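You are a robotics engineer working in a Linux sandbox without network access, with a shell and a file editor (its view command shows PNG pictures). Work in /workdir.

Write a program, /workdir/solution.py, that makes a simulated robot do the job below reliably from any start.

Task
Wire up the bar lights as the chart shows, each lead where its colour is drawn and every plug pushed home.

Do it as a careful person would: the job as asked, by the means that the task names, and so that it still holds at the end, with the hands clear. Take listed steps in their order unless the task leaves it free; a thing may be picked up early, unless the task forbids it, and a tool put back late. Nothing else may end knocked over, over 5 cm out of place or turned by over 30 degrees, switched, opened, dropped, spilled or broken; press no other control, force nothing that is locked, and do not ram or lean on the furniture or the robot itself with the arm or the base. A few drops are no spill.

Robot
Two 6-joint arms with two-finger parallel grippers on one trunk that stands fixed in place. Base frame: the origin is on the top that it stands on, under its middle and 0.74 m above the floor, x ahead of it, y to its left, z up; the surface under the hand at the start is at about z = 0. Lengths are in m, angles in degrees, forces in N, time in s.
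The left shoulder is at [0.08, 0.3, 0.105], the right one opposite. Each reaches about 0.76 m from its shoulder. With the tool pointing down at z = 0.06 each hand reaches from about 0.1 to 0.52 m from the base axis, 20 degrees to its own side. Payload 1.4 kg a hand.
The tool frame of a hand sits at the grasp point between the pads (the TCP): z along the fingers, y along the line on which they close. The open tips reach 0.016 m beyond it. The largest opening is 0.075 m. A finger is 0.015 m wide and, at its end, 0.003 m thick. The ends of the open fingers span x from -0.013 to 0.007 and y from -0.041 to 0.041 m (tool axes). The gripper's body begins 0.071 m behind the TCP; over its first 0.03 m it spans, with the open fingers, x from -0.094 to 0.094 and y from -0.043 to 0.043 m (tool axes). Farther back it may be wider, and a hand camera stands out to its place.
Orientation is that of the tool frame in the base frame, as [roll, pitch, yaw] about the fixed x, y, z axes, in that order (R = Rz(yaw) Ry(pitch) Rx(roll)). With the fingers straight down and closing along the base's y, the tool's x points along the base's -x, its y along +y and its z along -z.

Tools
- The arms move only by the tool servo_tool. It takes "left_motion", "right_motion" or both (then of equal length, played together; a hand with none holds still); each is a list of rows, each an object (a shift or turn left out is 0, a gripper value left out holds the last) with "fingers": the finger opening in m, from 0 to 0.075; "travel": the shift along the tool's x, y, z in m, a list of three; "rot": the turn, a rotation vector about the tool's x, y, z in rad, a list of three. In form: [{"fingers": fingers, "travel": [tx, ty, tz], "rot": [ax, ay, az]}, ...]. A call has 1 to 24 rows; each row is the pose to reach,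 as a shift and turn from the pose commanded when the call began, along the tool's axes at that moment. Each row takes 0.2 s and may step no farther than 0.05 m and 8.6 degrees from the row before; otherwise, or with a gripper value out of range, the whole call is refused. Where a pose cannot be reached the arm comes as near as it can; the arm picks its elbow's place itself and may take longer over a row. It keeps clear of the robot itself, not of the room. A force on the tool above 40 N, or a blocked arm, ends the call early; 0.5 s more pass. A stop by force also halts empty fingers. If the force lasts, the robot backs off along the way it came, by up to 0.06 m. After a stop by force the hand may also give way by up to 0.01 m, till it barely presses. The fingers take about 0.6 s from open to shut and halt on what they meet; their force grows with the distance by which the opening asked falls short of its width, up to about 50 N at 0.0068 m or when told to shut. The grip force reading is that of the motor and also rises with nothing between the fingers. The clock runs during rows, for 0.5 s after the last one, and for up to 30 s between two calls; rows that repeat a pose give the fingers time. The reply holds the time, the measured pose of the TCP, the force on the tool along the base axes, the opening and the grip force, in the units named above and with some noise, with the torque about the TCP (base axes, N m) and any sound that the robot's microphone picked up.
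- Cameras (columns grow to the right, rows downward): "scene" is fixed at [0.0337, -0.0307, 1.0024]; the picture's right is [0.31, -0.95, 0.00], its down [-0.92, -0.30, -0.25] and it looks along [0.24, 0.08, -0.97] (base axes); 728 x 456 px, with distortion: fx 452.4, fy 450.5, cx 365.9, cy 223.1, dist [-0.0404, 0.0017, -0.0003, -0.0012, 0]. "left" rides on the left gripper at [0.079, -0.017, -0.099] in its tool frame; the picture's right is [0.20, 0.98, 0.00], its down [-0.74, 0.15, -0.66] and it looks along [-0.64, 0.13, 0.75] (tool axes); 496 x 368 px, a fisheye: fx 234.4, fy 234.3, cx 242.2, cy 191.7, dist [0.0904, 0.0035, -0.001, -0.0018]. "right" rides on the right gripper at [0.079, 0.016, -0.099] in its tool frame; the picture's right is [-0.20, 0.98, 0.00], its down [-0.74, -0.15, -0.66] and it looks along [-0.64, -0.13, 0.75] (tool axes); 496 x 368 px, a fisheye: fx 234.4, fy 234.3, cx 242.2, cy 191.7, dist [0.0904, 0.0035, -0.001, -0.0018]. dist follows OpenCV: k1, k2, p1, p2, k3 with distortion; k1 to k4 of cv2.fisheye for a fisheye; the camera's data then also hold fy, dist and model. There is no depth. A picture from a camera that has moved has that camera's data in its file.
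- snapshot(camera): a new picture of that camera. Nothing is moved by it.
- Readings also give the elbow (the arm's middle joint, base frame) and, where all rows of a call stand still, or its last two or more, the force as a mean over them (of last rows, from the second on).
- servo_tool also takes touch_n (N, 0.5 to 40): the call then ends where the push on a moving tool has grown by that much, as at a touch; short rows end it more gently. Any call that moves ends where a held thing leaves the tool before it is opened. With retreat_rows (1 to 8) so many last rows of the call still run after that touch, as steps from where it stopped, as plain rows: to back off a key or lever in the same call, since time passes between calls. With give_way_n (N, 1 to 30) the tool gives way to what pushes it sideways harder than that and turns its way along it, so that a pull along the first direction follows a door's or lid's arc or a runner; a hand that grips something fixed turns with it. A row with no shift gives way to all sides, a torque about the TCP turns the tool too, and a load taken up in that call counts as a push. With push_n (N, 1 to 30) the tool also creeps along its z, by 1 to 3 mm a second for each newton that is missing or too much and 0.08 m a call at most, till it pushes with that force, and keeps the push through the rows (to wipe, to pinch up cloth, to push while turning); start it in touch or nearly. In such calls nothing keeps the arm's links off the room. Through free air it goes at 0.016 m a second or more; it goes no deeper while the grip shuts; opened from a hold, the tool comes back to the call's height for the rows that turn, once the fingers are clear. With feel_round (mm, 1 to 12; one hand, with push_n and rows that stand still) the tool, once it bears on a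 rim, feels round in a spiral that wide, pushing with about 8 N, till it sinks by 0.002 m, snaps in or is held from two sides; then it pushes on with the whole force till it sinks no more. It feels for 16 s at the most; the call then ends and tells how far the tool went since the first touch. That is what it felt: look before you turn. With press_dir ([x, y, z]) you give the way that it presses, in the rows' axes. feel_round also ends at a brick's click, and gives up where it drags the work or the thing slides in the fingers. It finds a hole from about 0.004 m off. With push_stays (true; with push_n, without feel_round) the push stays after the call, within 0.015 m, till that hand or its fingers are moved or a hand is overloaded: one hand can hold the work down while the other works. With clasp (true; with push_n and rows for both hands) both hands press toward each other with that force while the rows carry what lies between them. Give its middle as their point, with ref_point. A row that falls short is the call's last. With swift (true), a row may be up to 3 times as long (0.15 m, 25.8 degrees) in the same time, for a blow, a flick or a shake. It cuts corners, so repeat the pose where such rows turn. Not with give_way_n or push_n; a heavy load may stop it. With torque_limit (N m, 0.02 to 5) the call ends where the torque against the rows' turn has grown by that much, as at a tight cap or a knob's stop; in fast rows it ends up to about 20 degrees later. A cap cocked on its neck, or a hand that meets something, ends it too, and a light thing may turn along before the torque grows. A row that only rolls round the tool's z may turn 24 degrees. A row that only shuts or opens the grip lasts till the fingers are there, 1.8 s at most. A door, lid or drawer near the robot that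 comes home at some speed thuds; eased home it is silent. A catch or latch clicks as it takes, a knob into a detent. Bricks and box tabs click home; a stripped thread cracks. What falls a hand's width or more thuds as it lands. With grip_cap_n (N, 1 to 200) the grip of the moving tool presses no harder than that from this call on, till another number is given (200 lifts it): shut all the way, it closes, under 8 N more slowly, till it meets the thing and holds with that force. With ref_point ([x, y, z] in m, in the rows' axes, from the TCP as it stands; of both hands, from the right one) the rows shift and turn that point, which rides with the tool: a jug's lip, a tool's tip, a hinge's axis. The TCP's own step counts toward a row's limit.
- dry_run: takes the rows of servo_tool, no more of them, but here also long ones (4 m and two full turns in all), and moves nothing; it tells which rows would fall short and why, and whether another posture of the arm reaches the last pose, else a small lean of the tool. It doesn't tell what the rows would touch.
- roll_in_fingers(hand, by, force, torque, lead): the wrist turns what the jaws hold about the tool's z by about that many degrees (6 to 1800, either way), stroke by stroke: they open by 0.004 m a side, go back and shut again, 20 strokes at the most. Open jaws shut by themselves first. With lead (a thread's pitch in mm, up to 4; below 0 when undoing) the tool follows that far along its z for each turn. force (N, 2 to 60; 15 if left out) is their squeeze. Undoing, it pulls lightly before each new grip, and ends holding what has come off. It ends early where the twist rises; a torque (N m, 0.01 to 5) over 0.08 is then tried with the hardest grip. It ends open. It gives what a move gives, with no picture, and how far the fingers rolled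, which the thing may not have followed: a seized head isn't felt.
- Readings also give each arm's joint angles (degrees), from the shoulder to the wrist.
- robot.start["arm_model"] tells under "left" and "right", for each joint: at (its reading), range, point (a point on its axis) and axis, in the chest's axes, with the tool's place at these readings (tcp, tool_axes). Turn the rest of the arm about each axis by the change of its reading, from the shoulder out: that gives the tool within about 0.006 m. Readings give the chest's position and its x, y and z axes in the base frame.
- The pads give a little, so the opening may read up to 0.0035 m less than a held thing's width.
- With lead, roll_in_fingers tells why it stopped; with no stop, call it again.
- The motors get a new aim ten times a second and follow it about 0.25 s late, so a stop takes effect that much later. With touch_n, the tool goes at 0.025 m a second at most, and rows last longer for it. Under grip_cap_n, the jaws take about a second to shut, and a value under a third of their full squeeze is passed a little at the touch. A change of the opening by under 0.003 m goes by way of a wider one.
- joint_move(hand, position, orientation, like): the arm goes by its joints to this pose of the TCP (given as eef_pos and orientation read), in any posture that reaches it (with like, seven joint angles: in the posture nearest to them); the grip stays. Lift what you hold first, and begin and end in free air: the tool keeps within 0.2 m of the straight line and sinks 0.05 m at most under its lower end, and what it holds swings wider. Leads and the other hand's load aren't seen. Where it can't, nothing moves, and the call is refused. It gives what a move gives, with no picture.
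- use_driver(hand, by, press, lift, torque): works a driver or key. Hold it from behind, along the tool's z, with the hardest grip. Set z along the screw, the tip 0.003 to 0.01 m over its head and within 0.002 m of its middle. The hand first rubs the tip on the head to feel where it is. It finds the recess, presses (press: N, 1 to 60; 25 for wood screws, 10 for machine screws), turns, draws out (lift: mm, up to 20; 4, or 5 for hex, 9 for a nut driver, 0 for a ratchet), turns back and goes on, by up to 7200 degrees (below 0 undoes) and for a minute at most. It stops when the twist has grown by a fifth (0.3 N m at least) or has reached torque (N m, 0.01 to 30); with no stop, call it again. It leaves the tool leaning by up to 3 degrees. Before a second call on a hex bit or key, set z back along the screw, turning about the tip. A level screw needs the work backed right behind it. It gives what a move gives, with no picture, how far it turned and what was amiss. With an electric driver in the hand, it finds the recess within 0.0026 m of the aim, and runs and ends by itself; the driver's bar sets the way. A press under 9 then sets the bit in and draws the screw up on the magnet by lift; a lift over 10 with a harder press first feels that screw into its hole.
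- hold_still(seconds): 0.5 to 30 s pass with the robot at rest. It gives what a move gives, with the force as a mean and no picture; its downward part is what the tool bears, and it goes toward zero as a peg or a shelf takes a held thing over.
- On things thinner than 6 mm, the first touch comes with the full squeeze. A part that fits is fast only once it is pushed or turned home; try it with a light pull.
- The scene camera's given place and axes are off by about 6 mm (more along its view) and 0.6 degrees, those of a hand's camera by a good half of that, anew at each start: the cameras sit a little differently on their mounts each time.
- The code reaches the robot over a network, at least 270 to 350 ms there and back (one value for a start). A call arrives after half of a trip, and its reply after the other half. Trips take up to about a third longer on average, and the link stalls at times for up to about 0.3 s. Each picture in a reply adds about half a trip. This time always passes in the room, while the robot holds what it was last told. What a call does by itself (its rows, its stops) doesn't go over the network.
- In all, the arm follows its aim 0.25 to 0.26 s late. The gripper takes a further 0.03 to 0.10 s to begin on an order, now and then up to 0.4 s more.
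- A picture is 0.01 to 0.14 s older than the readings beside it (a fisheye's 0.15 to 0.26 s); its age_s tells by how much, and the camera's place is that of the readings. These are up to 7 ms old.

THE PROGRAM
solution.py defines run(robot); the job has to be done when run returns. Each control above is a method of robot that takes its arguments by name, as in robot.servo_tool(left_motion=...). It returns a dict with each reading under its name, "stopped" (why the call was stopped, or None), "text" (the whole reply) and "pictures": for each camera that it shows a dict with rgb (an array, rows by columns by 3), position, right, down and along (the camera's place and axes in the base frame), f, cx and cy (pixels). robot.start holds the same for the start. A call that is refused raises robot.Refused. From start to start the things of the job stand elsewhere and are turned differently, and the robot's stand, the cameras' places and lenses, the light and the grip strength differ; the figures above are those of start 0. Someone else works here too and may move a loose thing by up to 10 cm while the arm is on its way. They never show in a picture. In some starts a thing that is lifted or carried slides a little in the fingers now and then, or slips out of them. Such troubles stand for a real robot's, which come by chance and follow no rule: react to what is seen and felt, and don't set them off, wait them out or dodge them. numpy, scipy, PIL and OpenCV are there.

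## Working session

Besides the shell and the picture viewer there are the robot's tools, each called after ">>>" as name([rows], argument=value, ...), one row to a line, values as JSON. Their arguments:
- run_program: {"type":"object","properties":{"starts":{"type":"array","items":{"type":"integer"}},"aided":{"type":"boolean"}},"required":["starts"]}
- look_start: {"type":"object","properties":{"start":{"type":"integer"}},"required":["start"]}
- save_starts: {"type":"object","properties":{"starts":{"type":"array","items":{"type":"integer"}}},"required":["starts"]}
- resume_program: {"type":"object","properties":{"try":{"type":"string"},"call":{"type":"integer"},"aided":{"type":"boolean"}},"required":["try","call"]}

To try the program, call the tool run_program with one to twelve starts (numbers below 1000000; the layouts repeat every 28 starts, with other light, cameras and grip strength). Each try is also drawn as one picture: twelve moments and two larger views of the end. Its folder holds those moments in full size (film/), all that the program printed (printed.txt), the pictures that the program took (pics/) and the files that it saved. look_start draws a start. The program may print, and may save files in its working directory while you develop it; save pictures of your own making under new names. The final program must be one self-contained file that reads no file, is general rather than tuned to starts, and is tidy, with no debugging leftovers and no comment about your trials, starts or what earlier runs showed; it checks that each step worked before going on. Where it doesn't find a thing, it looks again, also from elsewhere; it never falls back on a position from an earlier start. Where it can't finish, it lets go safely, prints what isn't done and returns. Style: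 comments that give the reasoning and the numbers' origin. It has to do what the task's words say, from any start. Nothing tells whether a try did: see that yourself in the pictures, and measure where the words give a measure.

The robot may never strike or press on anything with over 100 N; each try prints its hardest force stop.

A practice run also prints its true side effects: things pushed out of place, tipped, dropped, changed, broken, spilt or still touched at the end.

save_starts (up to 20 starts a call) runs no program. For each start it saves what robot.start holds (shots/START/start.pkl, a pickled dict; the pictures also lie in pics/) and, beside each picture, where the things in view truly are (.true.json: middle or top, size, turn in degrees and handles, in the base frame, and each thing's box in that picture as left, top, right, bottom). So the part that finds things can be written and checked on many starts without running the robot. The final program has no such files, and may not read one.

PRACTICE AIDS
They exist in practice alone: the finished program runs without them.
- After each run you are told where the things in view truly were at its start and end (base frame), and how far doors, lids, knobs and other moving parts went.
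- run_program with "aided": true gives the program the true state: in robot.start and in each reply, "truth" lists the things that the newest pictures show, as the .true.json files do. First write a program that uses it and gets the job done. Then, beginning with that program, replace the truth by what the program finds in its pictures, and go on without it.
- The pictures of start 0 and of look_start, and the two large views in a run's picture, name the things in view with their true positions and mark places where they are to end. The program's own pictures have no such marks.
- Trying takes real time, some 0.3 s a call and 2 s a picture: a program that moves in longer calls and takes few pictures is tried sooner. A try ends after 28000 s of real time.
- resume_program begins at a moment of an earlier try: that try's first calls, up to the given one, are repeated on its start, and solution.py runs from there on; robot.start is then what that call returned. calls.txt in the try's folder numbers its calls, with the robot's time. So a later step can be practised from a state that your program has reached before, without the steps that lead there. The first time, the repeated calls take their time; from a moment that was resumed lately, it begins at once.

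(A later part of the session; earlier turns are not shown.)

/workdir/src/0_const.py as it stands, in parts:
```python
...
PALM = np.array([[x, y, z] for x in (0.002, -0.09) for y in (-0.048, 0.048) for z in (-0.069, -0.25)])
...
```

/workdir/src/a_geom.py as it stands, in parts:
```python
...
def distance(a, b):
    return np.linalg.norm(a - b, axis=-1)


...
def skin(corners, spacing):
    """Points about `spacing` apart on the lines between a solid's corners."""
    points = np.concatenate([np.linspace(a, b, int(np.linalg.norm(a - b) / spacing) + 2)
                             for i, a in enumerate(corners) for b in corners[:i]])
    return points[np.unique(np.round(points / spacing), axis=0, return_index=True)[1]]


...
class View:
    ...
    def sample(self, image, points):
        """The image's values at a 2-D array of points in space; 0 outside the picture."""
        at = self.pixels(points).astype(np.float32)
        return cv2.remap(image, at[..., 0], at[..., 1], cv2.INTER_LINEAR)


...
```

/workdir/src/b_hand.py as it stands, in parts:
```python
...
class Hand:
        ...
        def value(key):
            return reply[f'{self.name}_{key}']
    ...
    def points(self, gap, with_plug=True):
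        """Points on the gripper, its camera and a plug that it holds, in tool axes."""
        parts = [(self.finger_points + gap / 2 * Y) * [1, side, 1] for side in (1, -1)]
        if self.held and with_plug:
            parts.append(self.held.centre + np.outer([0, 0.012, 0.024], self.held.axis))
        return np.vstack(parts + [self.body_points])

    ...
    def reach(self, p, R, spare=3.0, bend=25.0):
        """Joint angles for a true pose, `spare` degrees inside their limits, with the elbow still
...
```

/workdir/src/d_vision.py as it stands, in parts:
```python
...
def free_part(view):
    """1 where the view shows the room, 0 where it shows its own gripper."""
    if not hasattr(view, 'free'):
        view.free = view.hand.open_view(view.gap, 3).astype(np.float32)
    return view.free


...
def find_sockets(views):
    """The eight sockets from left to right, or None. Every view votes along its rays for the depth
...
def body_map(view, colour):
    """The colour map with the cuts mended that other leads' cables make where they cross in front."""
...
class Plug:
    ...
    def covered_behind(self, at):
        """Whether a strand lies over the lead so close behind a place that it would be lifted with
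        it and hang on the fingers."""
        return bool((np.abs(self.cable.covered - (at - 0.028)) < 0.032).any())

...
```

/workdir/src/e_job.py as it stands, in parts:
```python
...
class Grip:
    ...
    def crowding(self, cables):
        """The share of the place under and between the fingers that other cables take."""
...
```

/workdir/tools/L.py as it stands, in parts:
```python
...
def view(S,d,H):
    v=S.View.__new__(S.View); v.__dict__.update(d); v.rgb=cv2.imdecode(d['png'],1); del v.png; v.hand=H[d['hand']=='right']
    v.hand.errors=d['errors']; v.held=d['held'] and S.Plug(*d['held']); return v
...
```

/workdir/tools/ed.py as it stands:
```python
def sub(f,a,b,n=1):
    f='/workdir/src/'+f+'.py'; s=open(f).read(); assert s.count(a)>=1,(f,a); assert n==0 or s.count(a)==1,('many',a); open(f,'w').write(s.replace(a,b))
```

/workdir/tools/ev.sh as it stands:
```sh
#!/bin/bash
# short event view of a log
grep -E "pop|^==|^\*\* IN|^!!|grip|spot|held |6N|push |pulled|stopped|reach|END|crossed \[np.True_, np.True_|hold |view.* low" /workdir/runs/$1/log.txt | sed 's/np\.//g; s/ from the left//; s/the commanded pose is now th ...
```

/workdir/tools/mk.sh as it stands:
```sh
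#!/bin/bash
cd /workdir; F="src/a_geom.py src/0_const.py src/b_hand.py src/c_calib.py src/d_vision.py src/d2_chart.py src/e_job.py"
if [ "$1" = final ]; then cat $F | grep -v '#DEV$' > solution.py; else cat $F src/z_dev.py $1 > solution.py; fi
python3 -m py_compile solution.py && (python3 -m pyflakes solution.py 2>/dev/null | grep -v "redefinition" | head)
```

View /workdir/v/a.png

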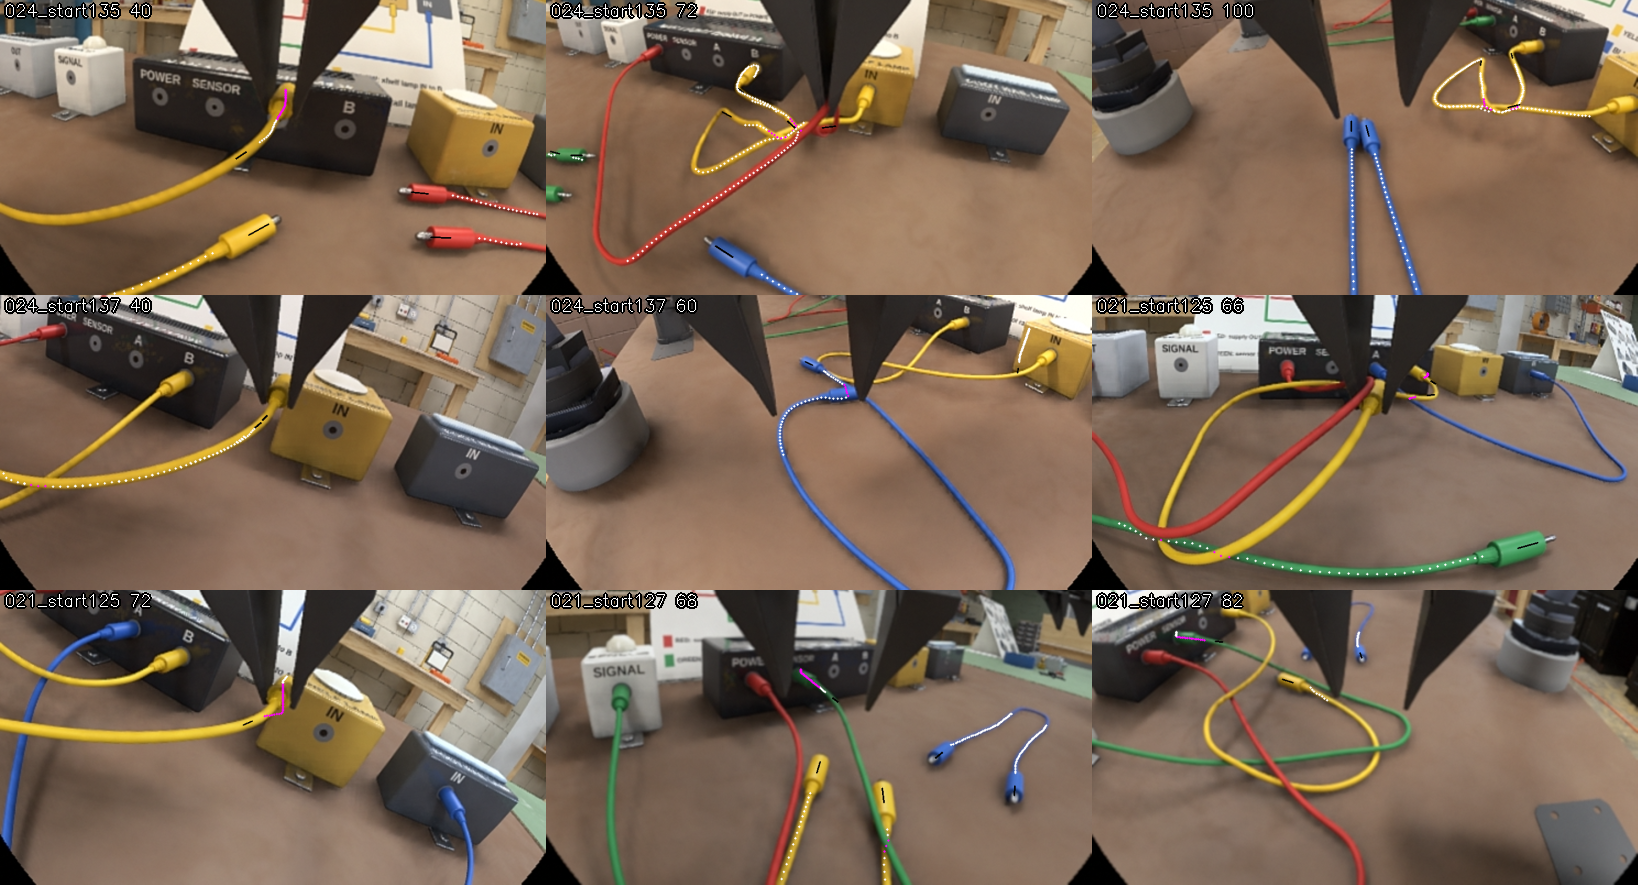

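```bash
cd /workdir && rm -rf runs/*/pics && tools/mk.sh
```

```text
(no output)
```

>>> run_program(starts=[132,139,142,145,148,151], aided=true)

```text
start 132: the program ran to its end; ended at 433 s after 265 calls; force stops 0; side effects: none; picture: runs/025_start132/film.png
truly, at the start (base frame, m): red lead middle [0.376, -0.103, 0.002]; red plug middle [0.321, 0.041, 0.007], turned 22.0 degrees; red plug middle [0.366, 0.051, 0.007], turned -180.0 degrees; green lead middle [0.257, 0.262, 0.002]; green plug middle [0.241, 0.107, 0.007], turned 169.0 degrees; green plug middle [0.287, 0.109, 0.007], turned 7.0 degrees; yellow lead middle [0.344, 0.272, 0.002]; yellow plug middle [0.384, 0.124, 0.007], turned -162.0 degrees; yellow plug middle [0.426, 0.142, 0.007], turned 65.0 degrees; blue lead middle [0.279, -0.174, 0.002]; blue plug middle [0.184, -0.054, 0.007], turned -158.0 degrees; blue plug middle [0.223, -0.031, 0.007], turned 37.0 degrees; wiring chart middle [0.686, 0.054, 0.133], turned -92.0 degrees
truly, at the end (base frame, m): red lead middle [0.298, 0.205, 0.015]; red plug middle [0.435, 0.34, 0.039], turned 41.0 degrees; red plug middle [0.435, 0.108, 0.039], turned 82.0 degrees; green lead middle [0.293, 0.163, 0.015]; green plug middle [0.438, 0.056, 0.04], turned 97.0 degrees; green plug middle [0.437, 0.225, 0.04], turned 130.0 degrees; yellow lead middle [0.308, -0.093, 0.016]; yellow plug middle [0.435, -0.049, 0.04], turned 104.0 degrees; yellow plug middle [0.436, -0.175, 0.04], turned 93.0 degrees; blue lead middle [0.307, -0.149, 0.017]; blue plug middle [0.436, 0.004, 0.04], turned 84.0 degrees; blue plug middle [0.436, -0.3, 0.04], turned -86.0 degrees; rinser star middle [0.28, -0.86, 0.008], turned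 -78.0 degrees

start 139: the program ran to its end; ended at 470 s after 292 calls; force stops 0; side effects: none; picture: runs/025_start139/film.png
truly, at the start (base frame, m): red lead middle [0.368, -0.255, 0.002]; red plug middle [0.315, -0.119, 0.007], turned 180.0 degrees; red plug middle [0.356, -0.098, 0.007], turned 91.0 degrees; green lead middle [0.191, 0.115, 0.002]; green plug middle [0.206, -0.04, 0.007], turned -179.0 degrees; green plug middle [0.25, -0.029, 0.007], turned 19.0 degrees; yellow lead middle [0.328, 0.153, 0.002]; yellow plug middle [0.307, 0.0, 0.007], turned 176.0 degrees; yellow plug middle [0.354, 0.001, 0.007], turned 38.0 degrees; blue lead middle [0.169, -0.321, 0.002]; blue plug middle [0.211, -0.173, 0.007], turned 147.0 degrees; blue plug middle [0.253, -0.192, 0.007], turned -17.0 degrees; wiring chart middle [0.67, -0.013, 0.133], turned -84.0 degrees
truly, at the end (base frame, m): red lead middle [0.298, 0.181, 0.013]; red plug middle [0.436, 0.29, 0.04], turned -88.0 degrees; red plug middle [0.435, 0.058, 0.039], turned -61.0 degrees; green lead middle [0.29, 0.094, 0.015]; green plug middle [0.438, 0.006, 0.04], turned -98.0 degrees; green plug middle [0.438, 0.175, 0.04], turned 119.0 degrees; yellow lead middle [0.288, -0.154, 0.013]; yellow plug middle [0.435, -0.225, 0.039], turned 96.0 degrees; yellow plug middle [0.435, -0.098, 0.039], turned 110.0 degrees; blue lead middle [0.306, -0.199, 0.016]; blue plug middle [0.435, -0.046, 0.039], turned 70.0 degrees; blue plug middle [0.436, -0.35, 0.04], turned 61.0 degrees

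start 142: the program ran to its end; ended at 542 s after 339 calls; force stops 0; side effects: none; picture: runs/025_start142/film.png
truly, at the start (base frame, m): red lead middle [0.348, -0.144, 0.002]; red plug middle [0.329, 0.009, 0.007], turned 12.0 degrees; red plug middle [0.375, 0.007, 0.007], turned 162.0 degrees; green lead middle [0.227, 0.227, 0.002]; green plug middle [0.237, 0.072, 0.007], turned 179.0 degrees; green plug middle [0.282, 0.081, 0.007], turned 17.0 degrees; yellow lead middle [0.387, 0.279, 0.002]; yellow plug middle [0.397, 0.152, 0.007], turned 131.0 degrees; yellow plug middle [0.439, 0.134, 0.007], turned 141.0 degrees; blue lead middle [0.222, -0.202, 0.002]; blue plug middle [0.259, -0.053, 0.007], turned 150.0 degrees; blue plug middle [0.301, -0.07, 0.007], turned -16.0 degrees; wiring chart middle [0.69, 0.07, 0.133], turned -90.0 degrees
truly, at the end (base frame, m): red lead middle [0.296, 0.216, 0.014]; red plug middle [0.435, 0.34, 0.039], turned -75.0 degrees; red plug middle [0.435, 0.108, 0.039], turned 78.0 degrees; green lead middle [0.292, 0.158, 0.015]; green plug middle [0.438, 0.056, 0.039], turned 130.0 degrees; green plug middle [0.438, 0.225, 0.04], turned 98.0 degrees; yellow lead middle [0.313, -0.154, 0.014]; yellow plug middle [0.436, -0.175, 0.039], turned 93.0 degrees; yellow plug middle [0.435, -0.048, 0.039], turned 127.0 degrees; blue lead middle [0.307, -0.149, 0.015]; blue plug middle [0.436, 0.004, 0.039], turned 76.0 degrees; blue plug middle [0.436, -0.3, 0.039], turned -78.0 degrees; rinser star middle [0.28, -0.86, 0.008], turned -78.0 degrees

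start 145: the program ran to its end; ended at 572 s after 371 calls; force stops 0; side effects: none; picture: runs/025_start145/film.png
truly, at the start (base frame, m): red lead middle [0.399, -0.308, 0.002]; red plug middle [0.372, -0.157, 0.007], turned 68.0 degrees; red plug middle [0.418, -0.156, 0.007], turned 142.0 degrees; green lead middle [0.308, 0.191, 0.004]; green plug middle [0.238, 0.053, 0.007], turned -46.0 degrees; green plug middle [0.276, 0.039, 0.007], turned -115.0 degrees; yellow lead middle [0.265, 0.173, 0.003]; yellow plug middle [0.33, 0.035, 0.007], turned -156.0 degrees; yellow plug middle [0.369, 0.058, 0.007], turned 27.0 degrees; blue lead middle [0.313, -0.337, 0.002]; blue plug middle [0.228, -0.208, 0.007], turned -171.0 degrees; blue plug middle [0.27, -0.189, 0.007], turned 40.0 degrees; wiring chart middle [0.677, -0.005, 0.133], turned -92.0 degrees
truly, at the end (base frame, m): red lead middle [0.331, 0.117, 0.013]; red plug middle [0.436, 0.29, 0.039], turned -78.0 degrees; red plug middle [0.436, 0.058, 0.039], turned 80.0 degrees; green lead middle [0.391, 0.108, 0.014]; green plug middle [0.438, 0.175, 0.04], turned 119.0 degrees; green plug middle [0.438, 0.006, 0.04], turned -92.0 degrees; yellow lead middle [0.347, -0.098, 0.017]; yellow plug middle [0.435, -0.224, 0.04], turned 89.0 degrees; yellow plug middle [0.435, -0.098, 0.039], turned 179.0 degrees; blue lead middle [0.307, -0.199, 0.015]; blue plug middle [0.435, -0.046, 0.039], turned -57.0 degrees; blue plug middle [0.436, -0.35, 0.04], turned -88.0 degrees

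start 148: the program ran to its end; ended at 492 s after 315 calls; force stops 0; side effects: none; picture: runs/025_start148/film.png
truly, at the start (base frame, m): red lead middle [0.383, -0.237, 0.002]; red plug middle [0.391, -0.104, 0.007], turned 173.0 degrees; red plug middle [0.435, -0.09, 0.007], turned 38.0 degrees; green lead middle [0.244, 0.227, 0.002]; green plug middle [0.216, 0.074, 0.007], turned 165.0 degrees; green plug middle [0.263, 0.072, 0.007], turned 3.0 degrees; yellow lead middle [0.348, 0.311, 0.002]; yellow plug middle [0.332, 0.158, 0.007], turned 178.0 degrees; yellow plug middle [0.378, 0.16, 0.007], turned 40.0 degrees; blue lead middle [0.164, -0.139, 0.002]; blue plug middle [0.161, 0.014, 0.007], turned 164.0 degrees; blue plug middle [0.207, 0.008, 0.007], turned 0.0 degrees; wiring chart middle [0.672, 0.051, 0.133], turned -85.0 degrees
truly, at the end (base frame, m): red lead middle [0.332, 0.214, 0.021]; red plug middle [0.435, 0.34, 0.039], turned 62.0 degrees; red plug middle [0.435, 0.107, 0.039], turned 79.0 degrees; green lead middle [0.292, 0.162, 0.016]; green plug middle [0.438, 0.056, 0.04], turned -113.0 degrees; green plug middle [0.438, 0.225, 0.04], turned -99.0 degrees; yellow lead middle [0.374, -0.014, 0.025]; yellow plug middle [0.435, -0.048, 0.039], turned 114.0 degrees; yellow plug middle [0.435, -0.174, 0.039], turned 91.0 degrees; blue lead middle [0.307, -0.149, 0.016]; blue plug middle [0.436, 0.004, 0.039], turned -64.0 degrees; blue plug middle [0.436, -0.3, 0.04], turned 78.0 degrees; rinser star middle [0.28, -0.86, 0.008], turned -78.0 degrees
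Trying again: the fingers didn't close on the plug alone.

start 151: the program ran to its end; ended at 802 s after 501 calls; force stops 0; side effects: none; picture: runs/025_start151/film.png
truly, at the start (base frame, m): red lead middle [0.39, -0.145, 0.003]; red plug middle [0.335, -0.005, 0.007], turned -125.0 degrees; red plug middle [0.376, 0.01, 0.007], turned -178.0 degrees; green lead middle [0.274, 0.304, 0.002]; green plug middle [0.208, 0.163, 0.007], turned 151.0 degrees; green plug middle [0.252, 0.15, 0.007], turned -12.0 degrees; yellow lead middle [0.398, 0.344, 0.002]; yellow plug middle [0.378, 0.22, 0.007], turned 113.0 degrees; yellow plug middle [0.413, 0.191, 0.007], turned 127.0 degrees; blue lead middle [0.34, -0.073, 0.004]; blue plug middle [0.24, 0.044, 0.007], turned 33.0 degrees; blue plug middle [0.279, 0.068, 0.007], turned 33.0 degrees; wiring chart middle [0.685, 0.142, 0.133], turned -91.0 degrees
truly, at the end (base frame, m): red lead middle [0.373, 0.188, 0.028]; red plug middle [0.436, 0.158, 0.039], turned 85.0 degrees; red plug middle [0.435, 0.389, 0.04], turned -81.0 degrees; green lead middle [0.296, 0.163, 0.018]; green plug middle [0.438, 0.106, 0.04], turned 93.0 degrees; green plug middle [0.438, 0.275, 0.04], turned 93.0 degrees; yellow lead middle [0.311, -0.016, 0.015]; yellow plug middle [0.435, 0.002, 0.039], turned 109.0 degrees; yellow plug middle [0.435, -0.125, 0.039], turned 95.0 degrees; blue lead middle [0.382, -0.047, 0.023]; blue plug middle [0.436, -0.25, 0.04], turned -89.0 degrees; blue plug middle [0.436, 0.054, 0.04], turned 90.0 degrees; rinser star middle [0.28, -0.81, 0.008], turned -78.0 degrees
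```

```bash
cd /workdir && cat tools/res.sh src/t_res.py tools/mk.sh; sed -n 74,80p runs/024_start132/calls.txt | cut -c1-150; tools/res.sh 024_start132 77 "6" "" 90
```

```text
#!/bin/bash
# res.sh run call "filled list" "doubtful list" max_calls [working]
cd /workdir; cat src/t_res.py > /tmp/res.py; cat >> /tmp/res.py <<PY

def run(robot):
    import ast
    job=resumed(robot,'$1',$2); LIMIT[1]=$2+$5
    m=re.findall(r'survey [\d.]+ (\[\[.*?\]\])',open('/workdir/runs/$1/log.txt').read())
    job.lay_out(np.array(ast.literal_eval(m[-1]))/1000,('red','green','red','green','blue','yellow','yellow','blue'))
    note('survey 0.9',m[-1]); pickle.dump(job.robot.start,open('start.pkl','wb'))
    for k in [$3]: job.sockets[k-1].filled=job.sockets[k-1].home=True
    for k in [$4]: job.sockets[k-1].filled=True
    job.working=job.hands[${6:-0}]
    try: job.look(job.working); job.wire_up()
    except Exception: note(traceback.format_exc())
    note('END',time.time()-T0,'MB',__import__('resource').getrusage(0).ru_maxrss//1024)
PY
tools/mk.sh /tmp/res.py

def resumed(robot,run,call):
    """hands as they were after that call of that run"""
    D='/workdir/runs/'+run; st=pickle.load(open(D+'/start.pkl','rb')); sp=_Spy(robot); now=robot.start; sp.start=st
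    job=Job(sp); NC[0]=call
    def recs(f):
        f=open(f,'rb')
        while True:
            try: yield pickle.load(f)
            except EOFError: return
    for h in job.hands:
        h.errors=[d['errors'] for d in recs(D+'/log.pkl') if d['hand']==h.name][-1] if h.name in [d['hand'] for d in recs(D+'/log.pkl') if d['tag']!='survey'] else h.errors
        d=[d for d in recs(D+'/joints.pkl') if d['hand']==h.name and d['call']<=call][-1]
        h.aim_p,h.aim_R,h.aim_gap=d['rows'][-1]; h.take(now)
    return job
#!/bin/bash
cd /workdir; F="src/a_geom.py src/0_const.py src/b_hand.py src/c_calib.py src/d_vision.py src/d2_chart.py src/e_job.py"
if [ "$1" = final ]; then cat $F | grep -v '#DEV$' > solution.py; else cat $F src/z_dev.py $1 > solution.py; fi
python3 -m py_compile solution.py && (python3 -m pyflakes solution.py 2>/dev/null | grep -v "redefinition" | head)
74 133.2 s servo_tool
75 134.5 s servo_tool
76 135.9 s servo_tool
77 136.2 s snapshot
78 137.7 s joint_move
79 140.7 s servo_tool
80 141.0 s snapshot
```

>>> resume_program(try="024_start132", call=77, aided=true)

```text
start 132: the program ran to its end; ended at 312 s after 92 calls; force stops 0; side effects: bl red lead a is still touched; picture: runs/026_start132/film.png
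truly, at the start (base frame, m): red lead middle [0.376, -0.103, 0.002]; red plug middle [0.321, 0.041, 0.007], turned 22.0 degrees; red plug middle [0.366, 0.051, 0.007], turned -180.0 degrees; green lead middle [0.257, 0.262, 0.002]; green plug middle [0.241, 0.107, 0.007], turned 169.0 degrees; green plug middle [0.287, 0.109, 0.007], turned 7.0 degrees; yellow lead middle [0.344, 0.272, 0.002]; yellow plug middle [0.384, 0.124, 0.007], turned -162.0 degrees; yellow plug middle [0.426, 0.142, 0.007], turned 65.0 degrees; blue lead middle [0.279, -0.174, 0.002]; blue plug middle [0.184, -0.054, 0.007], turned -158.0 degrees; blue plug middle [0.223, -0.031, 0.007], turned 37.0 degrees; wiring chart middle [0.686, 0.054, 0.133], turned -92.0 degrees
truly, at the end (base frame, m): red lead middle [0.351, -0.052, 0.015]; red plug middle [0.403, 0.065, 0.072], turned -75.0 degrees; red plug middle [0.367, 0.062, 0.007], turned -155.0 degrees; green lead middle [0.24, 0.251, 0.002]; green plug middle [0.186, 0.089, 0.007], turned -10.0 degrees; green plug middle [0.287, 0.108, 0.007], turned 55.0 degrees; yellow lead middle [0.313, -0.071, 0.016]; yellow plug middle [0.435, -0.048, 0.039], turned -119.0 degrees; yellow plug middle [0.436, -0.175, 0.039], turned 93.0 degrees; blue lead middle [0.279, -0.174, 0.002]; blue plug middle [0.184, -0.054, 0.007], turned -158.0 degrees; blue plug middle [0.223, -0.031, 0.007], turned 180.0 degrees; wiring chart middle [0.686, 0.054, 0.133], turned -92.0 degrees
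Trying again: the fingers didn't close on the plug alone.
```

```bash
cd /workdir && tools/mk.sh; tools/ev.sh 026_start132 170 | grep -v "push 17.*True\|6N\|held True"; for s in 145 148 151; do echo; echo $s; tools/ev.sh 025_start$s 150 | grep -v "push 17.*True\|6N\|held True\|IN socket.*True"; done
```

```text
== search yellow [ 0.45 -0.176 0.04 ]
== socket 7 (yellow) try 1 plug [0.507 0.177 0.006] -8.756 
!! SETBACK the fingers didn't close on the plug alone
== socket 7 (yellow) try 2 plug [0.508 0.174 0.006] -158.328 
 grip left [-0.114, 20.0, 0.0, 0.0, 0.03] 2.12 trace 30 cov [] dip 0 v | hold [104.2 0. 29.8] 20.45 table -0.677 gap 1.6
 grip left [-0.005, 35.0, 0.0, 0.0, 0.03] 0.0 trace 17 cov [] dip 0 v23 | hold [3.1 0. 0.1] 34.588 table 0.72 gap 11.7
 spot [0.33 0.16 0.006] 0.0 1.428 0.35
** IN socket 7 (yellow) True
== socket 3 (red) try 0 plug [0.324 0.039 0.006] 102.915 
 grip right [-0.005, 35.0, 0.0, 0.0, 0.03] 0.02 trace 14 cov [] dip 0 v29 | hold [ 1.6 0. -0.1] 35.075 table 0.762 gap 11.4
END 265.063 MB 291

145
== socket 6 (yellow) try 0 plug [0.368 0.059 0.006] -56.214 
 grip left [-0.005, 35.0, 0.0, 0.0, 0.03] 0.0 trace 16 cov [] dip 0 v20 | hold [ 0.905 0. -0.063] 35.061 table 0.255 gap 11.2
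== socket 7 (yellow) try 0 plug [0.329 0.036 0.006] -56.428 
 grip left [-0.005, 35.0, 0.0, 0.0, 0.03] 0.0 trace 16 cov [-66] dip 0 v26 | hold [-0.1 0. -0.113] 35.231 table 0.836 gap 11.4
== socket 3 (red) try 0 plug [ 0.417 -0.156 0.006] 91.923 
 grip right [-0.005, 35.0, -12.0, 0.0, 0.021] 0.5 trace 15 cov [-66, -72] dip 0 v32 | hold [ 1.4 0. -2.3] 34.814 table -0.469 gap 11.7
== socket 1 (red) try 0 plug [ 0.361 -0.104 0.006] 29.137 
 grip left [-0.07, 20.0, -12.0, 0.0, 0.03] 2.04 trace 26 cov [14, 8, -24, -50, -56, -138, -144, -150, -156] dip 0 v32 | hold [62.3 0. 18. ] 19.838 tab
 crossed [True_, True_] 0.04
 grip left [-0.005, 35.0, 0.0, 0.0, 0.03] 0.0 trace 14 cov [] dip 0 v43 | hold [0.7 0. 2.8] 35.19 table 2.271 gap 11.5
 spot [0.29 0.02 0.006] 30.0 34.189 0.31
 held False [0.7 0. 2.8] 35.19
== socket 8 (blue) try 0 plug [ 0.253 -0.201 0.006] 124.73 
 grip right [-0.005, 35.0, 12.0, 0.0, 0.021] 1.3 trace 15 cov [] dip 0 v51 | hold [ 0.2 0. -1.9] 34.961 table 3.01 gap 11.3
== socket 5 (blue) try 0 plug [ 0.222 -0.201 0.006] 115.631 
 grip right [-0.005, 35.0, 0.0, 0.0, 0.03] 0.0 trace 14 cov [] dip 0 v58 | hold [ 0.11 0. -0.113] 35.153 table 3.511 gap 11.8
== socket 2 (green) try 0 plug [ 0.234 -0.045 0.006] -171.799 
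 grip left [0.008, 20.0, 0.0, 0.0, 0.03] 1.15 trace 17 cov [-56] dip 0 v65 | hold [-14.5 0. -1. ] 20.135 table 2.943 gap 11.5
 grip left [0.002, 20.0, 0.0, 0.0, 0.03] 1.15 trace 16 cov [-64] dip 0 v71 | hold [-7.6 0. 0.8] 20.259 table 2.83 gap 11.7
 grip left [-0.005, 35.0, 0.0, 0.0, 0.03] 0.0 trace 16 cov [] dip 0 v77 | hold [-0.446 0. -0.062] 35.055 table 3.023 gap 11.4
 spot [0.21 0.1 0.006] -135.0 -133.822 0.26
== socket 4 (green) try 0 plug [0.262 0.046 0.006] 126.069 
 grip right [-0.005, 35.0, 0.0, 0.0, 0.03] 3.13 trace 46 cov [-10, -100, -106] dip 0 v85 | hold [-0.658 0. -0.97 ] 35.503 table 2.0 gap 11.5
!! snagged red
 grip right [-0.005, 35.0, 0.0, 0.0, 0.03] 0.05 trace 14 cov [] dip 0 v91 | hold [-0.815 0. -0.143] 35.426 table 2.785 gap 11.2
 spot [0.27 0.1 0.006] 135.0 137.659 0.31
== inspect
== push again socket 1 (red) 0.003
 push 17 [ 2.4 -0.1 0.6] [ 1. -0.3 1.5] False [-0.057 -0.12 0.188]
 push 22 [2.4 0.2 0.4] [ 1.1 -0.9 1.3] False [-0.381 -0.123 0.057]
== push again socket 3 (red) 0.002
 push 17 [ 1.7 0. -0.6] [-0.6 0.5 1.4] False [-0.212 -0.194 0.121]
 push 22 [ 1.378 0.023 -0.986] [ 2.1 -2.6 0.9] False [-0.155 0.019 0.092]
END real 689.736 cpu 65.424 MB 591

148
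== socket 3 (red) try 0 plug [ 0.432 -0.09 0.006] 107.717 
 grip right [-0.008, 6.0, -24.0, 0.0, 0.021] 1.75 trace 19 cov [] dip 0 v20 | hold [0.606 0. 0.39 ] 6.342 table -1.583 gap 11.3
 grip right [-0.005, 35.0, 0.0, 0.0, 0.03] 0.0 trace 17 cov [] dip 0 v26 | hold [2.9 0. 2.2] 35.087 table -0.063 gap 11.5
 spot [ 0.33 -0.04 0.006] 105.0 105.805 0.27
 push 17 [2.3 1.9 2.1] [-4.6 -7.7 -2.5] False [-0.022 0.04 0.3 ]
 push 22 [ 1.263 -0.121 1.214] [ 0.9 -0.4 -1.5] True [ 0.355 -0.213 0.101]
== socket 1 (red) try 0 plug [ 0.42 -0.084 0.006] 12.937 
 grip left [-0.005, 35.0, 0.0, 0.0, 0.03] 0.04 trace 18 cov [] dip 0 v32 | hold [ 0.723 0. -0.016] 35.026 table -1.177 gap 11.6
== socket 6 (yellow) try 0 plug [0.333 0.159 0.006] -88.907 
 grip left [0.002, 20.0, 0.0, 0.0, 0.03] 1.15 trace 14 cov [-64] dip 0 v38 | hold [-8.4 0. 0.6] 20.1 table 0.582 gap 11.6
 grip left [-0.005, 35.0, 0.0, 0.0, 0.03] 0.0 trace 13 cov [] dip 0 v44 | hold [ 1.282 0. -0.104] 35.078 table 1.194 gap 11.6
 spot [0.33 0.12 0.006] -90.0 -88.739 0.19
== socket 7 (yellow) try 0 plug [0.396 0.143 0.006] -65.852 
!! SETBACK the fingers didn't close on the plug alone
== socket 7 (yellow) try 1 plug [0.43 0.152 0.006] -41.602 
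 grip left [-0.005, 35.0, 0.0, 0.0, 0.03] 0.0 trace 13 cov [] dip 0 v54 | hold [ 1.6 0. -0. ] 34.73 table -0.463 gap 11.5
== socket 2 (green) try 0 plug [0.26 0.07 0.006] -91.746 
 grip left [-0.005, 35.0, 0.0, 0.0, 0.03] 0.0 trace 13 cov [] dip 0 v61 | hold [-0.345 0. -0.106] 35.2 table 1.802 gap 11.5
== socket 4 (green) try 0 plug [0.214 0.07 0.006] -92.108 
 grip left [-0.005, 35.0, 0.0, 0.0, 0.03] 0.0 trace 11 cov [] dip 0 v67 | hold [-0.307 0. -0.182] 35.507 table 2.582 gap 11.3
== socket 8 (blue) try 0 plug [0.206 0.003 0.006] 79.948 
 grip right [-0.005, 35.0, 0.0, 0.0, 0.03] 0.01 trace 18 cov [] dip 0 v73 | hold [-0.452 0. -0.101] 35.168 table 2.843 gap 11.2
== socket 5 (blue) try 0 plug [0.16 0.022 0.006] 82.965 
 grip right [-0.005, 35.0, 0.0, 0.0, 0.03] 0.01 trace 15 cov [] dip 0 v79 | hold [ 0.437 0. -0.131] 35.207 table 3.549 gap 11.4
== inspect
END real 609.222 cpu 60.114 MB 561

151
== socket 3 (red) try 0 plug [0.375 0.011 0.006] 103.016 aside
 grip right [-0.005, 35.0, 0.0, 0.0, 0.03] 1.01 trace 16 cov [] dip 0 v38 | hold [ 1.6 0. -0.1] 35.138 table 0.729 gap 11.2
 spot [0.329 0.08 0.006] 105.0 104.718 0.26
== socket 7 (yellow) try 0 plug [0.422 0.211 0.006] 59.943 
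 grip left [-0.005, 35.0, 0.0, 180.0, 0.03] 1.43 trace 32 cov [] dip 0 v45 | hold [-9.5 0. -0.1] -145.119 table -0.273 gap 11.5
 grip left [-0.005, 35.0, 0.0, 18.0, 0.03] 0.4 trace 17 cov [] dip 0 v51 | hold [ 0.172 0. -0.092] 35.248 table 1.005 gap 11.5
 spot [0.329 0.14 0.006] -120.0 -124.63 0.4
== socket 6 (yellow) try 0 plug [0.381 0.198 0.006] -134.546 
 grip left [-0.038, 20.0, 0.0, 0.0, 0.03] 2.8 trace 19 cov [] dip 26 v51 | hold [30.4 0. 11. ] 19.959 table -0.137 gap 1.0
 grip left [-0.005, 35.0, 0.0, 0.0, 0.03] 0.0 trace 15 cov [] dip 0 v64 | hold [ 0.019 0. -0.029] 35.025 table 1.52 gap 11.6
 spot [0.329 0.22 0.006] 0.0 -3.641 0.25
== socket 3 (red) try 1 plug [0.335 0.002 0.006] 87.147 
 grip right [0.008, 20.0, 0.0, 0.0, 0.03] 4.79 trace 46 cov [-54, -116, -122, -146] dip 0 v74 | hold [-15. 0. -1.6] 20.288 table 3.589 gap 11.5
 crossed [True_, True_] 0.04
!! snagged yellow
 grip right [-0.038, 20.0, 0.0, 0.0, 0.021] 1.89 trace 14 cov [-6] dip 0 v74 | hold [31. 0. 11.2] 19.907 table 2.001 gap 2.8
 spot [ 0.289 -0.04 0.006] 120.0 104.812 0.4
 crossed [True_, True_] 0.05
 grip right [-0.005, 35.0, 0.0, 0.0, 0.03] 0.05 trace 14 cov [] dip 0 v85 | hold [ 0.156 0. -0.128] 35.231 table 3.562 gap 11.5
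 spot [0.229 0.1 0.006] 105.0 103.809 0.32
== socket 1 (red) try 0 plug [0.354 0.074 0.006] 126.065 
 grip right [-0.005, 20.0, 0.0, 0.0, 0.03] 1.04 trace 39 cov [-86] dip 0 v91 | hold [-3. 0. 2.] 19.951 table 1.256 gap 11.5
 grip left [-0.005, 35.0, 0.0, 0.0, 0.03] 0.0 trace 14 cov [] dip 0 v97 | hold [-0.014 0. -0.052] 34.932 table 1.355 gap 11.7
 spot [0.329 0.14 0.006] 15.0 59.271 0.37
== socket 2 (green) try 0 plug [0.27 0.138 0.006] -98.265 
 grip left [-0.005, 35.0, 0.0, 0.0, 0.021] 0.68 trace 16 cov [] dip 0 v103 | hold [-0.037 0. -0.055] 34.882 table 2.337 gap 11.4
== socket 4 (green) try 0 plug [0.205 0.159 0.006] -101.829 
 grip left [-0.005, 35.0, 0.0, 0.0, 0.03] 0.0 trace 10 cov [] dip 0 v109 | hold [ 0.847 0. -0.042] 34.86 table 3.364 gap 11.6
== socket 8 (blue) try 0 plug [0.261 0.091 0.006] 110.899 
 grip right [-0.005, 35.0, 0.0, 0.0, 0.03] 0.05 trace 18 cov [] dip 0 v115 | hold [-0.623 0. -0.182] 35.557 table 3.064 gap 11.4
== socket 5 (blue) try 0 plug [0.349 0.164 0.006] 103.079 
 grip right [0.008, 35.0, 0.0, 0.0, 0.021] 4.97 trace 12 cov [14, -44] dip 0 v126 | hold [-14. 0. -0.] 35.697 table 5.473 gap 11.3
 grip right [-0.008, 35.0, 0.0, 0.0, 0.03] 3.61 trace 5 cov [] dip 0 v133 | hold [6.9 0. 0.1] 34.499 table 2.139 gap 11.8
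 spot [0.329 0.04 0.006] 90.0 91.866 0.31
 crossed [True_, True_] 0.04
 held False [6.9 0. 0.1] 34.499
 push 17 [-0.4 1.6 -1.4] [-3.6 -4.7 -1.5] False [ 0.047 0.032 -0.02 ]
 push 22 [-0.1 0.3 -5.7] [-4.8 -6.8 -2.1] False [ 0.418 -0.091 -0.117]
 push 17 [0.493 0.255 0.693] [5.2 6.1 1.4] False [0.222 0.132 0.194]
 push 22 [ 0.2 4. -2.3] [-2.9 -4.2 -1.5] False [ 0.371 0.117 -0.086]
 push 26 [-0.8 1. -2.2] [1.7 1.9 0.7] False [ 0.708 -0.414 -0.161]
 pulled [27.7 2.1 11. ] [0.7 1.2 1. ]
 grip right [-0.005, 35.0, 0.0, 0.0, 0.03] 0.0 trace 35 cov [-172, -178] dip 10 v142 | hold [-1.1 0. 4.8] 34.908 table 1.555 gap 11.4
 spot [ 0.329 -0.02 0.006] 60.0 59.455 0.18
== inspect
== push again socket 3 (red) 0.002
 push 17 [-1.263 -0.454 1.219] [-0.4 -0.3 -1.8] False [-0.143 -0.459 -0.071]
 push 22 [-1.093 0.514 0.723] [ 2.9 -0.6 0.1] False [-0.286 -0.468 0.013]
END real 1012.637 cpu 132.502 MB 708
```

```bash
cd /workdir && cat src/c_calib.py; tools/mk.sh final; awk 'length>120{print FILENAME": "FNR": "length}' solution.py; wc solution.py; python3 - <<'E'
import ast,collections,re
src=open('/workdir/solution.py').read(); t=ast.parse(src)
names=collections.Counter(re.findall(r'[A-Za-z_][A-Za-z_0-9]*',re.sub(r'#.*','',src)))
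for n in ast.walk(t):
    if isinstance(n,(ast.FunctionDef,ast.ClassDef)) and names[n.name]<2: print('unused def',n.name)
    if isinstance(n,ast.Attribute) and isinstance(n.ctx,ast.Store) and names[n.attr]<2: print('unused attr',n.attr)
for f in ast.walk(t):
    if isinstance(f,ast.FunctionDef):
        st={n.id for n in ast.walk(f) if isinstance(n,ast.Name) and isinstance(n.ctx,ast.Store)}|{a.arg for a in f.args.args}
        ld={n.id for n in ast.walk(f) if isinstance(n,ast.Name) and isinstance(n.ctx,ast.Load)}
        if st-ld-{'_','self'}: print(f.name,'unused',st-ld-{'_','self'})
for n in t.body:
    if isinstance(n,ast.Assign):
        for m in ast.walk(n):
            if isinstance(m,ast.Name) and isinstance(m.ctx,ast.Store) and names[m.id]<2: print('unused const',m.id)
loads={n.attr for n in ast.walk(t) if isinstance(n,ast.Attribute) and isinstance(n.ctx,ast.Load)}
print({n.attr for n in ast.walk(t) if isinstance(n,ast.Attribute) and isinstance(n.ctx,ast.Store)}-loads)
E
tools/mk.sh
```

```text
# ------------------------------------------------------------------ self-calibration

def feature_tracks(views):
    """Corners of the room, the devices and the chart, each followed through three or more views."""
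    sift, matcher = cv2.SIFT_create(1200, contrastThreshold=0.02), cv2.BFMatcher()
    found = []
    for view in views:
        grey = cv2.cvtColor(view.rgb, cv2.COLOR_RGB2GRAY)
        keys, words = sift.detectAndCompute(grey, view.hand.open_view(view.gap).astype(np.uint8))
        # OpenCV's SIFT reports places a quarter pixel too far right and down.
        found.append((view.bearings(np.array([k.pt for k in keys]) - 0.25), words))
    parent = {}

    def root(a):
        while parent.setdefault(a, a) != a:
            a = parent[a]
        return a

    for i, (rays_i, words_i) in enumerate(found):
        for j, (rays_j, words_j) in enumerate(found[:i]):
            pairs = np.array([(m.queryIdx, m.trainIdx)
                              for m, n in matcher.knnMatch(words_i, words_j, k=2)
                              if m.distance < 0.7 * n.distance])
            if len(pairs) < 15:
                continue
            a, b = rays_i[pairs[:, 0]], rays_j[pairs[:, 1]]
            _, good = cv2.findEssentialMat(a[:, :2] / a[:, 2:], b[:, :2] / b[:, 2:], np.eye(3),
                                           cv2.RANSAC, 0.99, 0.005, 200)
            if good is not None and good.sum() >= 14:
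                for m, n in pairs[good.ravel() > 0]:
                    parent[root((i, m))] = root((j, n))
    groups = {}
    for member in list(parent):
        groups.setdefault(root(member), []).append(member)
    return [[(i, found[i][0][k]) for i, k in group] for group in groups.values()
            if len(group) >= 3 and len({i for i, _ in group}) == len(group)]


def crossing(origins, rays):
    """The point nearest to several rays."""
    across = np.eye(3) - rays[:, :, None] * rays[:, None, :]
    return np.linalg.solve(across.sum(0) + 1e-9 * np.eye(3), np.einsum('nij,nj->i', across, origins))


def fingertip_rays(hand, views):
    """The fingertips' places on the tool, each with its bearing in the hand's camera. In the mean of
    several pictures the room blurs away and the dark fingers stay."""
    mean = np.mean([v.rgb[..., 0] for v in views if v.hand is hand], axis=0).astype(np.float32)
    found, zoom = [], 4
    for side in (1, -1):
        # The last 3 mm of a finger are too thin and too rounded to show.
        tip = FINGERTIP - 0.003 * Z + side * (hand.gap / 2 + 0.0015) * Y
        left, top = hand.mounted_lens().pixels(tip).round().astype(int) - 26
        patch = cv2.resize(mean[top:top + 52, left:left + 52], None, fx=zoom, fy=zoom,
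                           interpolation=cv2.INTER_CUBIC)
        level = (np.percentile(patch[-8 * zoom:], 10) + np.median(patch[:20 * zoom])) / 2
        parts, _ = ndimage.label(patch < level)
        rows, columns = np.nonzero(parts == np.bincount(parts[-1], parts[-1] > 0).argmax())
        # A finger is a narrow wedge that enters the patch from below and ends within it.
        if rows.min() > 0 and len(rows) < 0.3 * patch.size:
            end = np.array([columns[rows < rows.min() + 2 * zoom].mean() + 0.5, rows.min()])
            found.append((tip, hand.lens.bearings(end / zoom - 0.5 + [left, top])[0]))
    return found


def calibrate(hands, views):
    """Bundle adjustment of both arms' errors (see Hand.errors) and of the tracked points.
    Returns the share of sightings that the result explains within a pixel."""
    tracks = feature_tracks(views)
    if len(tracks) < 60:
        return 0.0
    of_view = np.array([i for track in tracks for i, _ in track])
    of_point = np.array([k for k, track in enumerate(tracks) for _ in track])
    bearing = np.array([ray for track in tracks for _, ray in track])
    size = len(ERROR_SPREAD)
    prior = np.tile(ERROR_SPREAD, len(hands)) ** -2.0
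    fingertips = [fingertip_rays(hand, views) for hand in hands]
    points = None
    for step in range(25):
        effect = np.zeros((len(views), 6, size * len(hands)))
        for i, view in enumerate(views):
            first = size * hands.index(view.hand)
            effect[i, :, first:first + size] = view.hand.place(view)
        origin = np.array([v.p for v in views])[of_view]
        ray = np.einsum('nij,nj->ni', np.array([v.R for v in views])[of_view], bearing)
        if points is None:
            points = np.empty((len(tracks), 3))
            for k in range(len(tracks)):
                o, d = origin[of_point == k], ray[of_point == k]
                points[k] = crossing(o, d)
                if ((points[k] - o) * d).sum(1).min() < 0.08 or np.linalg.norm(points[k]) > 4:
                    points[k] = o.mean(0) + 1.5 * d.mean(0)      # too little parallax: far away
        reach = np.linalg.norm(points[of_point] - origin, axis=1)
        seen = (points[of_point] - origin) / reach[:, None]
        miss = (seen - ray) * views[0].focal[0]
        off = np.linalg.norm(miss, axis=1)
        # Outliers fade out as the tolerance shrinks from 20 px (5 degrees) to under one.
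        weight = 1.0 / (1 + (off / max(0.7, 20 * 0.7**step)) ** 2)
        by_point = (np.eye(3) - seen[:, :, None] * seen[:, None, :]) / reach[:, None, None]
        by_turn = np.cross(np.eye(3), ray[:, None, :])
        A = views[0].focal[0] * np.concatenate([-by_point, by_turn], 2) @ effect[of_view]
        B = views[0].focal[0] * by_point
        At, Bt = (weight[:, None, None] * M.transpose(0, 2, 1) for M in (A, B))
        V = np.tile(2.0 * np.eye(3), (len(tracks), 1, 1))       # damps points without parallax
        W, g = np.zeros((len(tracks), A.shape[2], 3)), np.zeros((len(tracks), 3))
        np.add.at(V, of_point, Bt @ B)
        np.add.at(W, of_point, At @ B)
        np.add.at(g, of_point, np.einsum('nij,nj->ni', Bt, miss))
        V = np.linalg.inv(V)
        errors = np.concatenate([hand.errors for hand in hands])
        normal = (At @ A).sum(0) + np.diag(prior) - (W @ V @ W.transpose(0, 2, 1)).sum(0)
        slope = (np.einsum('nij,nj->i', At, miss) + prior * errors
                 - np.einsum('nij,nj->i', W @ V, g))
        for k, hand in enumerate(hands):
            # The fingertips tie the camera to the tool, and count as much as 400 other sightings.
            lens, mount, gain = hand.mounted_lens(), slice(size * k + 6, size * k + 12), 20 * views[0].focal[0]
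            for tip, tip_bearing in fingertips[k]:
                to_tip, tip_ray = unit(tip - lens.p), lens.R @ tip_bearing
                across = (np.eye(3) - np.outer(to_tip, to_tip)) / np.linalg.norm(tip - lens.p)
                J = gain * np.hstack([-across, np.cross(np.eye(3), tip_ray)])
                normal[mount, mount] += J.T @ J
                slope[mount] += J.T @ (gain * (to_tip - tip_ray))
        change = -np.linalg.solve(normal, slope)
        shift = -np.einsum('nij,nj->ni', V, g + change @ W)
        points += shift * np.minimum(1, 0.3 / (np.linalg.norm(shift, axis=1) + 1e-9))[:, None]
        for hand, part in zip(hands, np.split(errors + change, len(hands))):
            hand.errors = part
    for view in views:
        view.hand.place(view)
    return float((off < 1.0).mean())

solution.py: 935: 122
 1842 12553 98049 solution.py
unused def __str__
__init__ unused {'layer'}
{'force'}
```

```bash
cd /workdir && PYTHONPATH=tools python3 - <<'E'
from ed import sub
sub('a_geom','''import collections
import contextlib
''','''"""Wires up the bar lights as the chart shows.

The arms' readings are degrees off, and a socket takes a pin from only 2 mm off. So both hands first
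look round, and those pictures calibrate the arms, locate the eight sockets and show the chart. Then,
one plug after another: find it on the table, grip it from behind with the hand leaning, measure plug
and socket in one picture, and push until the socket snaps. A plug that can't be gripped that way is
first laid somewhere clear. Each step is checked by picture, sound or opening, and tried again if it
failed; at the end every socket is looked at once more.

Lengths are in metres and angles in degrees (joint angles in radians). A heading is counted from the
base's x toward its y.
"""
import collections
import contextlib
''')
sub('b_hand','''        self.body_points = np.vstack([skin(np.maximum(PALM, -0.13), 0.012), skin(camera, 0.012)])
''','''        palm = np.maximum(PALM, -0.13)   # farther back comes the wrist, which is slimmer
        self.body_points = np.vstack([skin(palm, 0.012), skin(camera, 0.012)])
''')
sub('b_hand','''        self.force = np.array(value('force'))
''','''        self.force = np.array(value('force')) #DEV
''')
sub('b_hand','''        if np.linalg.norm(p - self.chain.points[1]) > 0.76:
''','''        if np.linalg.norm(p - self.chain.points[1]) > 0.76:      # the arm's stated reach
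''')
sub('b_hand','''        for first in range(0, len(rows), 24):
''','''        for first in range(0, len(rows), 24):                    # a call takes no more
''')
sub('b_hand','''        blocked[np.hypot(columns - lens.centre[0], rows - lens.centre[1]) > 270] = 1
''','''        blocked[np.hypot(columns - lens.centre[0], rows - lens.centre[1]) > 270] = 1    # the black corners
''')
sub('d_vision','''    return view.sample(body_map(view, plug.colour), body).mean() < 0.1 and view.sample(free_part(view), body).mean() > 0.7
''','''    coloured, shown = (view.sample(image, body).mean() for image in (body_map(view, plug.colour), free_part(view)))
    return coloured < 0.1 and shown > 0.7
''')
sub('d_vision','''    ys, zs, middle = np.arange(0.6, -0.6, -0.001), np.arange(-0.02, 0.1, 0.001), 0.46
''','''    # The devices stand beyond the leads, but within the arms' reach.
    ys, zs, middle = np.arange(0.6, -0.6, -0.001), np.arange(-0.02, 0.1, 0.001), 0.46
''')
sub('d_vision','''        peaks = np.flatnonzero(line == ndimage.maximum_filter1d(line, 61))
''','''        peaks = np.flatnonzero(line == ndimage.maximum_filter1d(line, 61))     # and 52 mm or more apart
''')
sub('d_vision','''        # A ray square to the front, through the guess, holds the depth where the views are alike.
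''','''        # Views from much the same side say little about depth, which is then left at the plane's.
''')
sub('d_vision','''    edge = (inside * (1 - 0.7 * outside)).mean(1)
''','''    # A plug in clear view scores about 0.9, and a piece of cable or a crossing up to about 0.7.
    edge = (inside * (1 - 0.7 * outside)).mean(1)
''')
sub('e_job','''    """All ways to grip, the best first, with their costs. Only the plain ones leave the plug so that
    it can go straight into a socket; after the others it has to be laid down again, which costs 1."""''',
'''    """All ways to grip, the best first, with their costs. Only the plain ones leave the plug so that
    it can go straight into a socket; after the others it has to be laid down again, which costs 1.
    All other costs are rough estimates, in that unit, of the extra handling that a choice risks."""''')
sub('e_job','''            cost += 18 * grip.crowding(cables) + hooking * plug.covered_behind(style[0])
''','''            # A cable along the fingers takes an eighth of their place, and mostly spoils the grip.
            cost += 18 * grip.crowding(cables) + hooking * plug.covered_behind(style[0])
''')
sub('e_job','''                total += 150 * max(0.007 - room, 0)
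''','''                total += 150 * max(0.007 - room, 0)              # the hand may come down some mm off
''')
sub('e_job','''        costs = (distance(centres, lay.centre) + 0.5 * distance(centres, socket.place) + np.min(awkward, axis=0)
''','''        # Costs count as metres of dragging the lead about, which is what tangles it with the others.
        costs = (distance(centres, lay.centre) + 0.5 * distance(centres, socket.place) + np.min(awkward, axis=0)
''')
sub('e_job','''        """Near sightings count for more than far ones, and less once leads have been handled since."""
''','''        """Near sightings count for more than far ones, and less once leads have been handled since.
        A plug seen afresh from overhead comes to about 0.7."""
''')
sub('e_job','''            places = find_sockets(views) if explained > 0.6 else None
''','''            places = find_sockets(views) if explained > 0.6 else None     # a good fit explains about 0.85
''')
E
grep -h "^survey" runs/02*/log.txt | cut -c1-14 | sort | uniq -c | head -30; grep -c "^survey" runs/025*/log.txt; grep -h "^survey\|^chart" runs/025_start151/log.txt | cut -c1-300
```

```text
      1 survey 0.815 [
      1 survey 0.822 [
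      1 survey 0.826 [
      1 survey 0.833 [
      1 survey 0.835 [
      1 survey 0.839 [
      1 survey 0.842 [
      1 survey 0.845 [
      1 survey 0.847 N
      1 survey 0.847 [
      1 survey 0.851 [
      1 survey 0.855 [
      2 survey 0.859 [
      1 survey 0.863 [
      1 survey 0.864 N
      1 survey 0.865 N
      3 survey 0.865 [
      1 survey 0.873 [
      1 survey 0.876 [
      1 survey 0.888 [
      1 survey 0.89 [[
      2 survey 0.9 [[4
      1 survey 0.904 [
      1 survey 0.906 [
runs/025_start132/log.txt:1
runs/025_start139/log.txt:1
runs/025_start142/log.txt:1
runs/025_start145/log.txt:1
runs/025_start148/log.txt:1
runs/025_start151/log.txt:2
survey 0.847 None None
chart Counter({('red', 'green', 'red', 'green', 'blue', 'yellow', 'yellow', 'blue'): 387, ('green', 'red', 'green', 'blue', 'yellow', 'yellow', 'blue', 'yellow'): 0})
survey 0.815 [[450.0, 391.0, 38.0], [448.0, 276.0, 40.0], [449.0, 158.0, 39.0], [450.0, 106.0, 39.0], [449.0, 54.0, 40.0], [449.0, 2.0, 39.0], [449.0, -125.0, 39.0], [449.0, -250.0, 40.0]] ('red', 'green', 'red', 'green', 'blue', 'yellow', 'yellow', 'blue')
```

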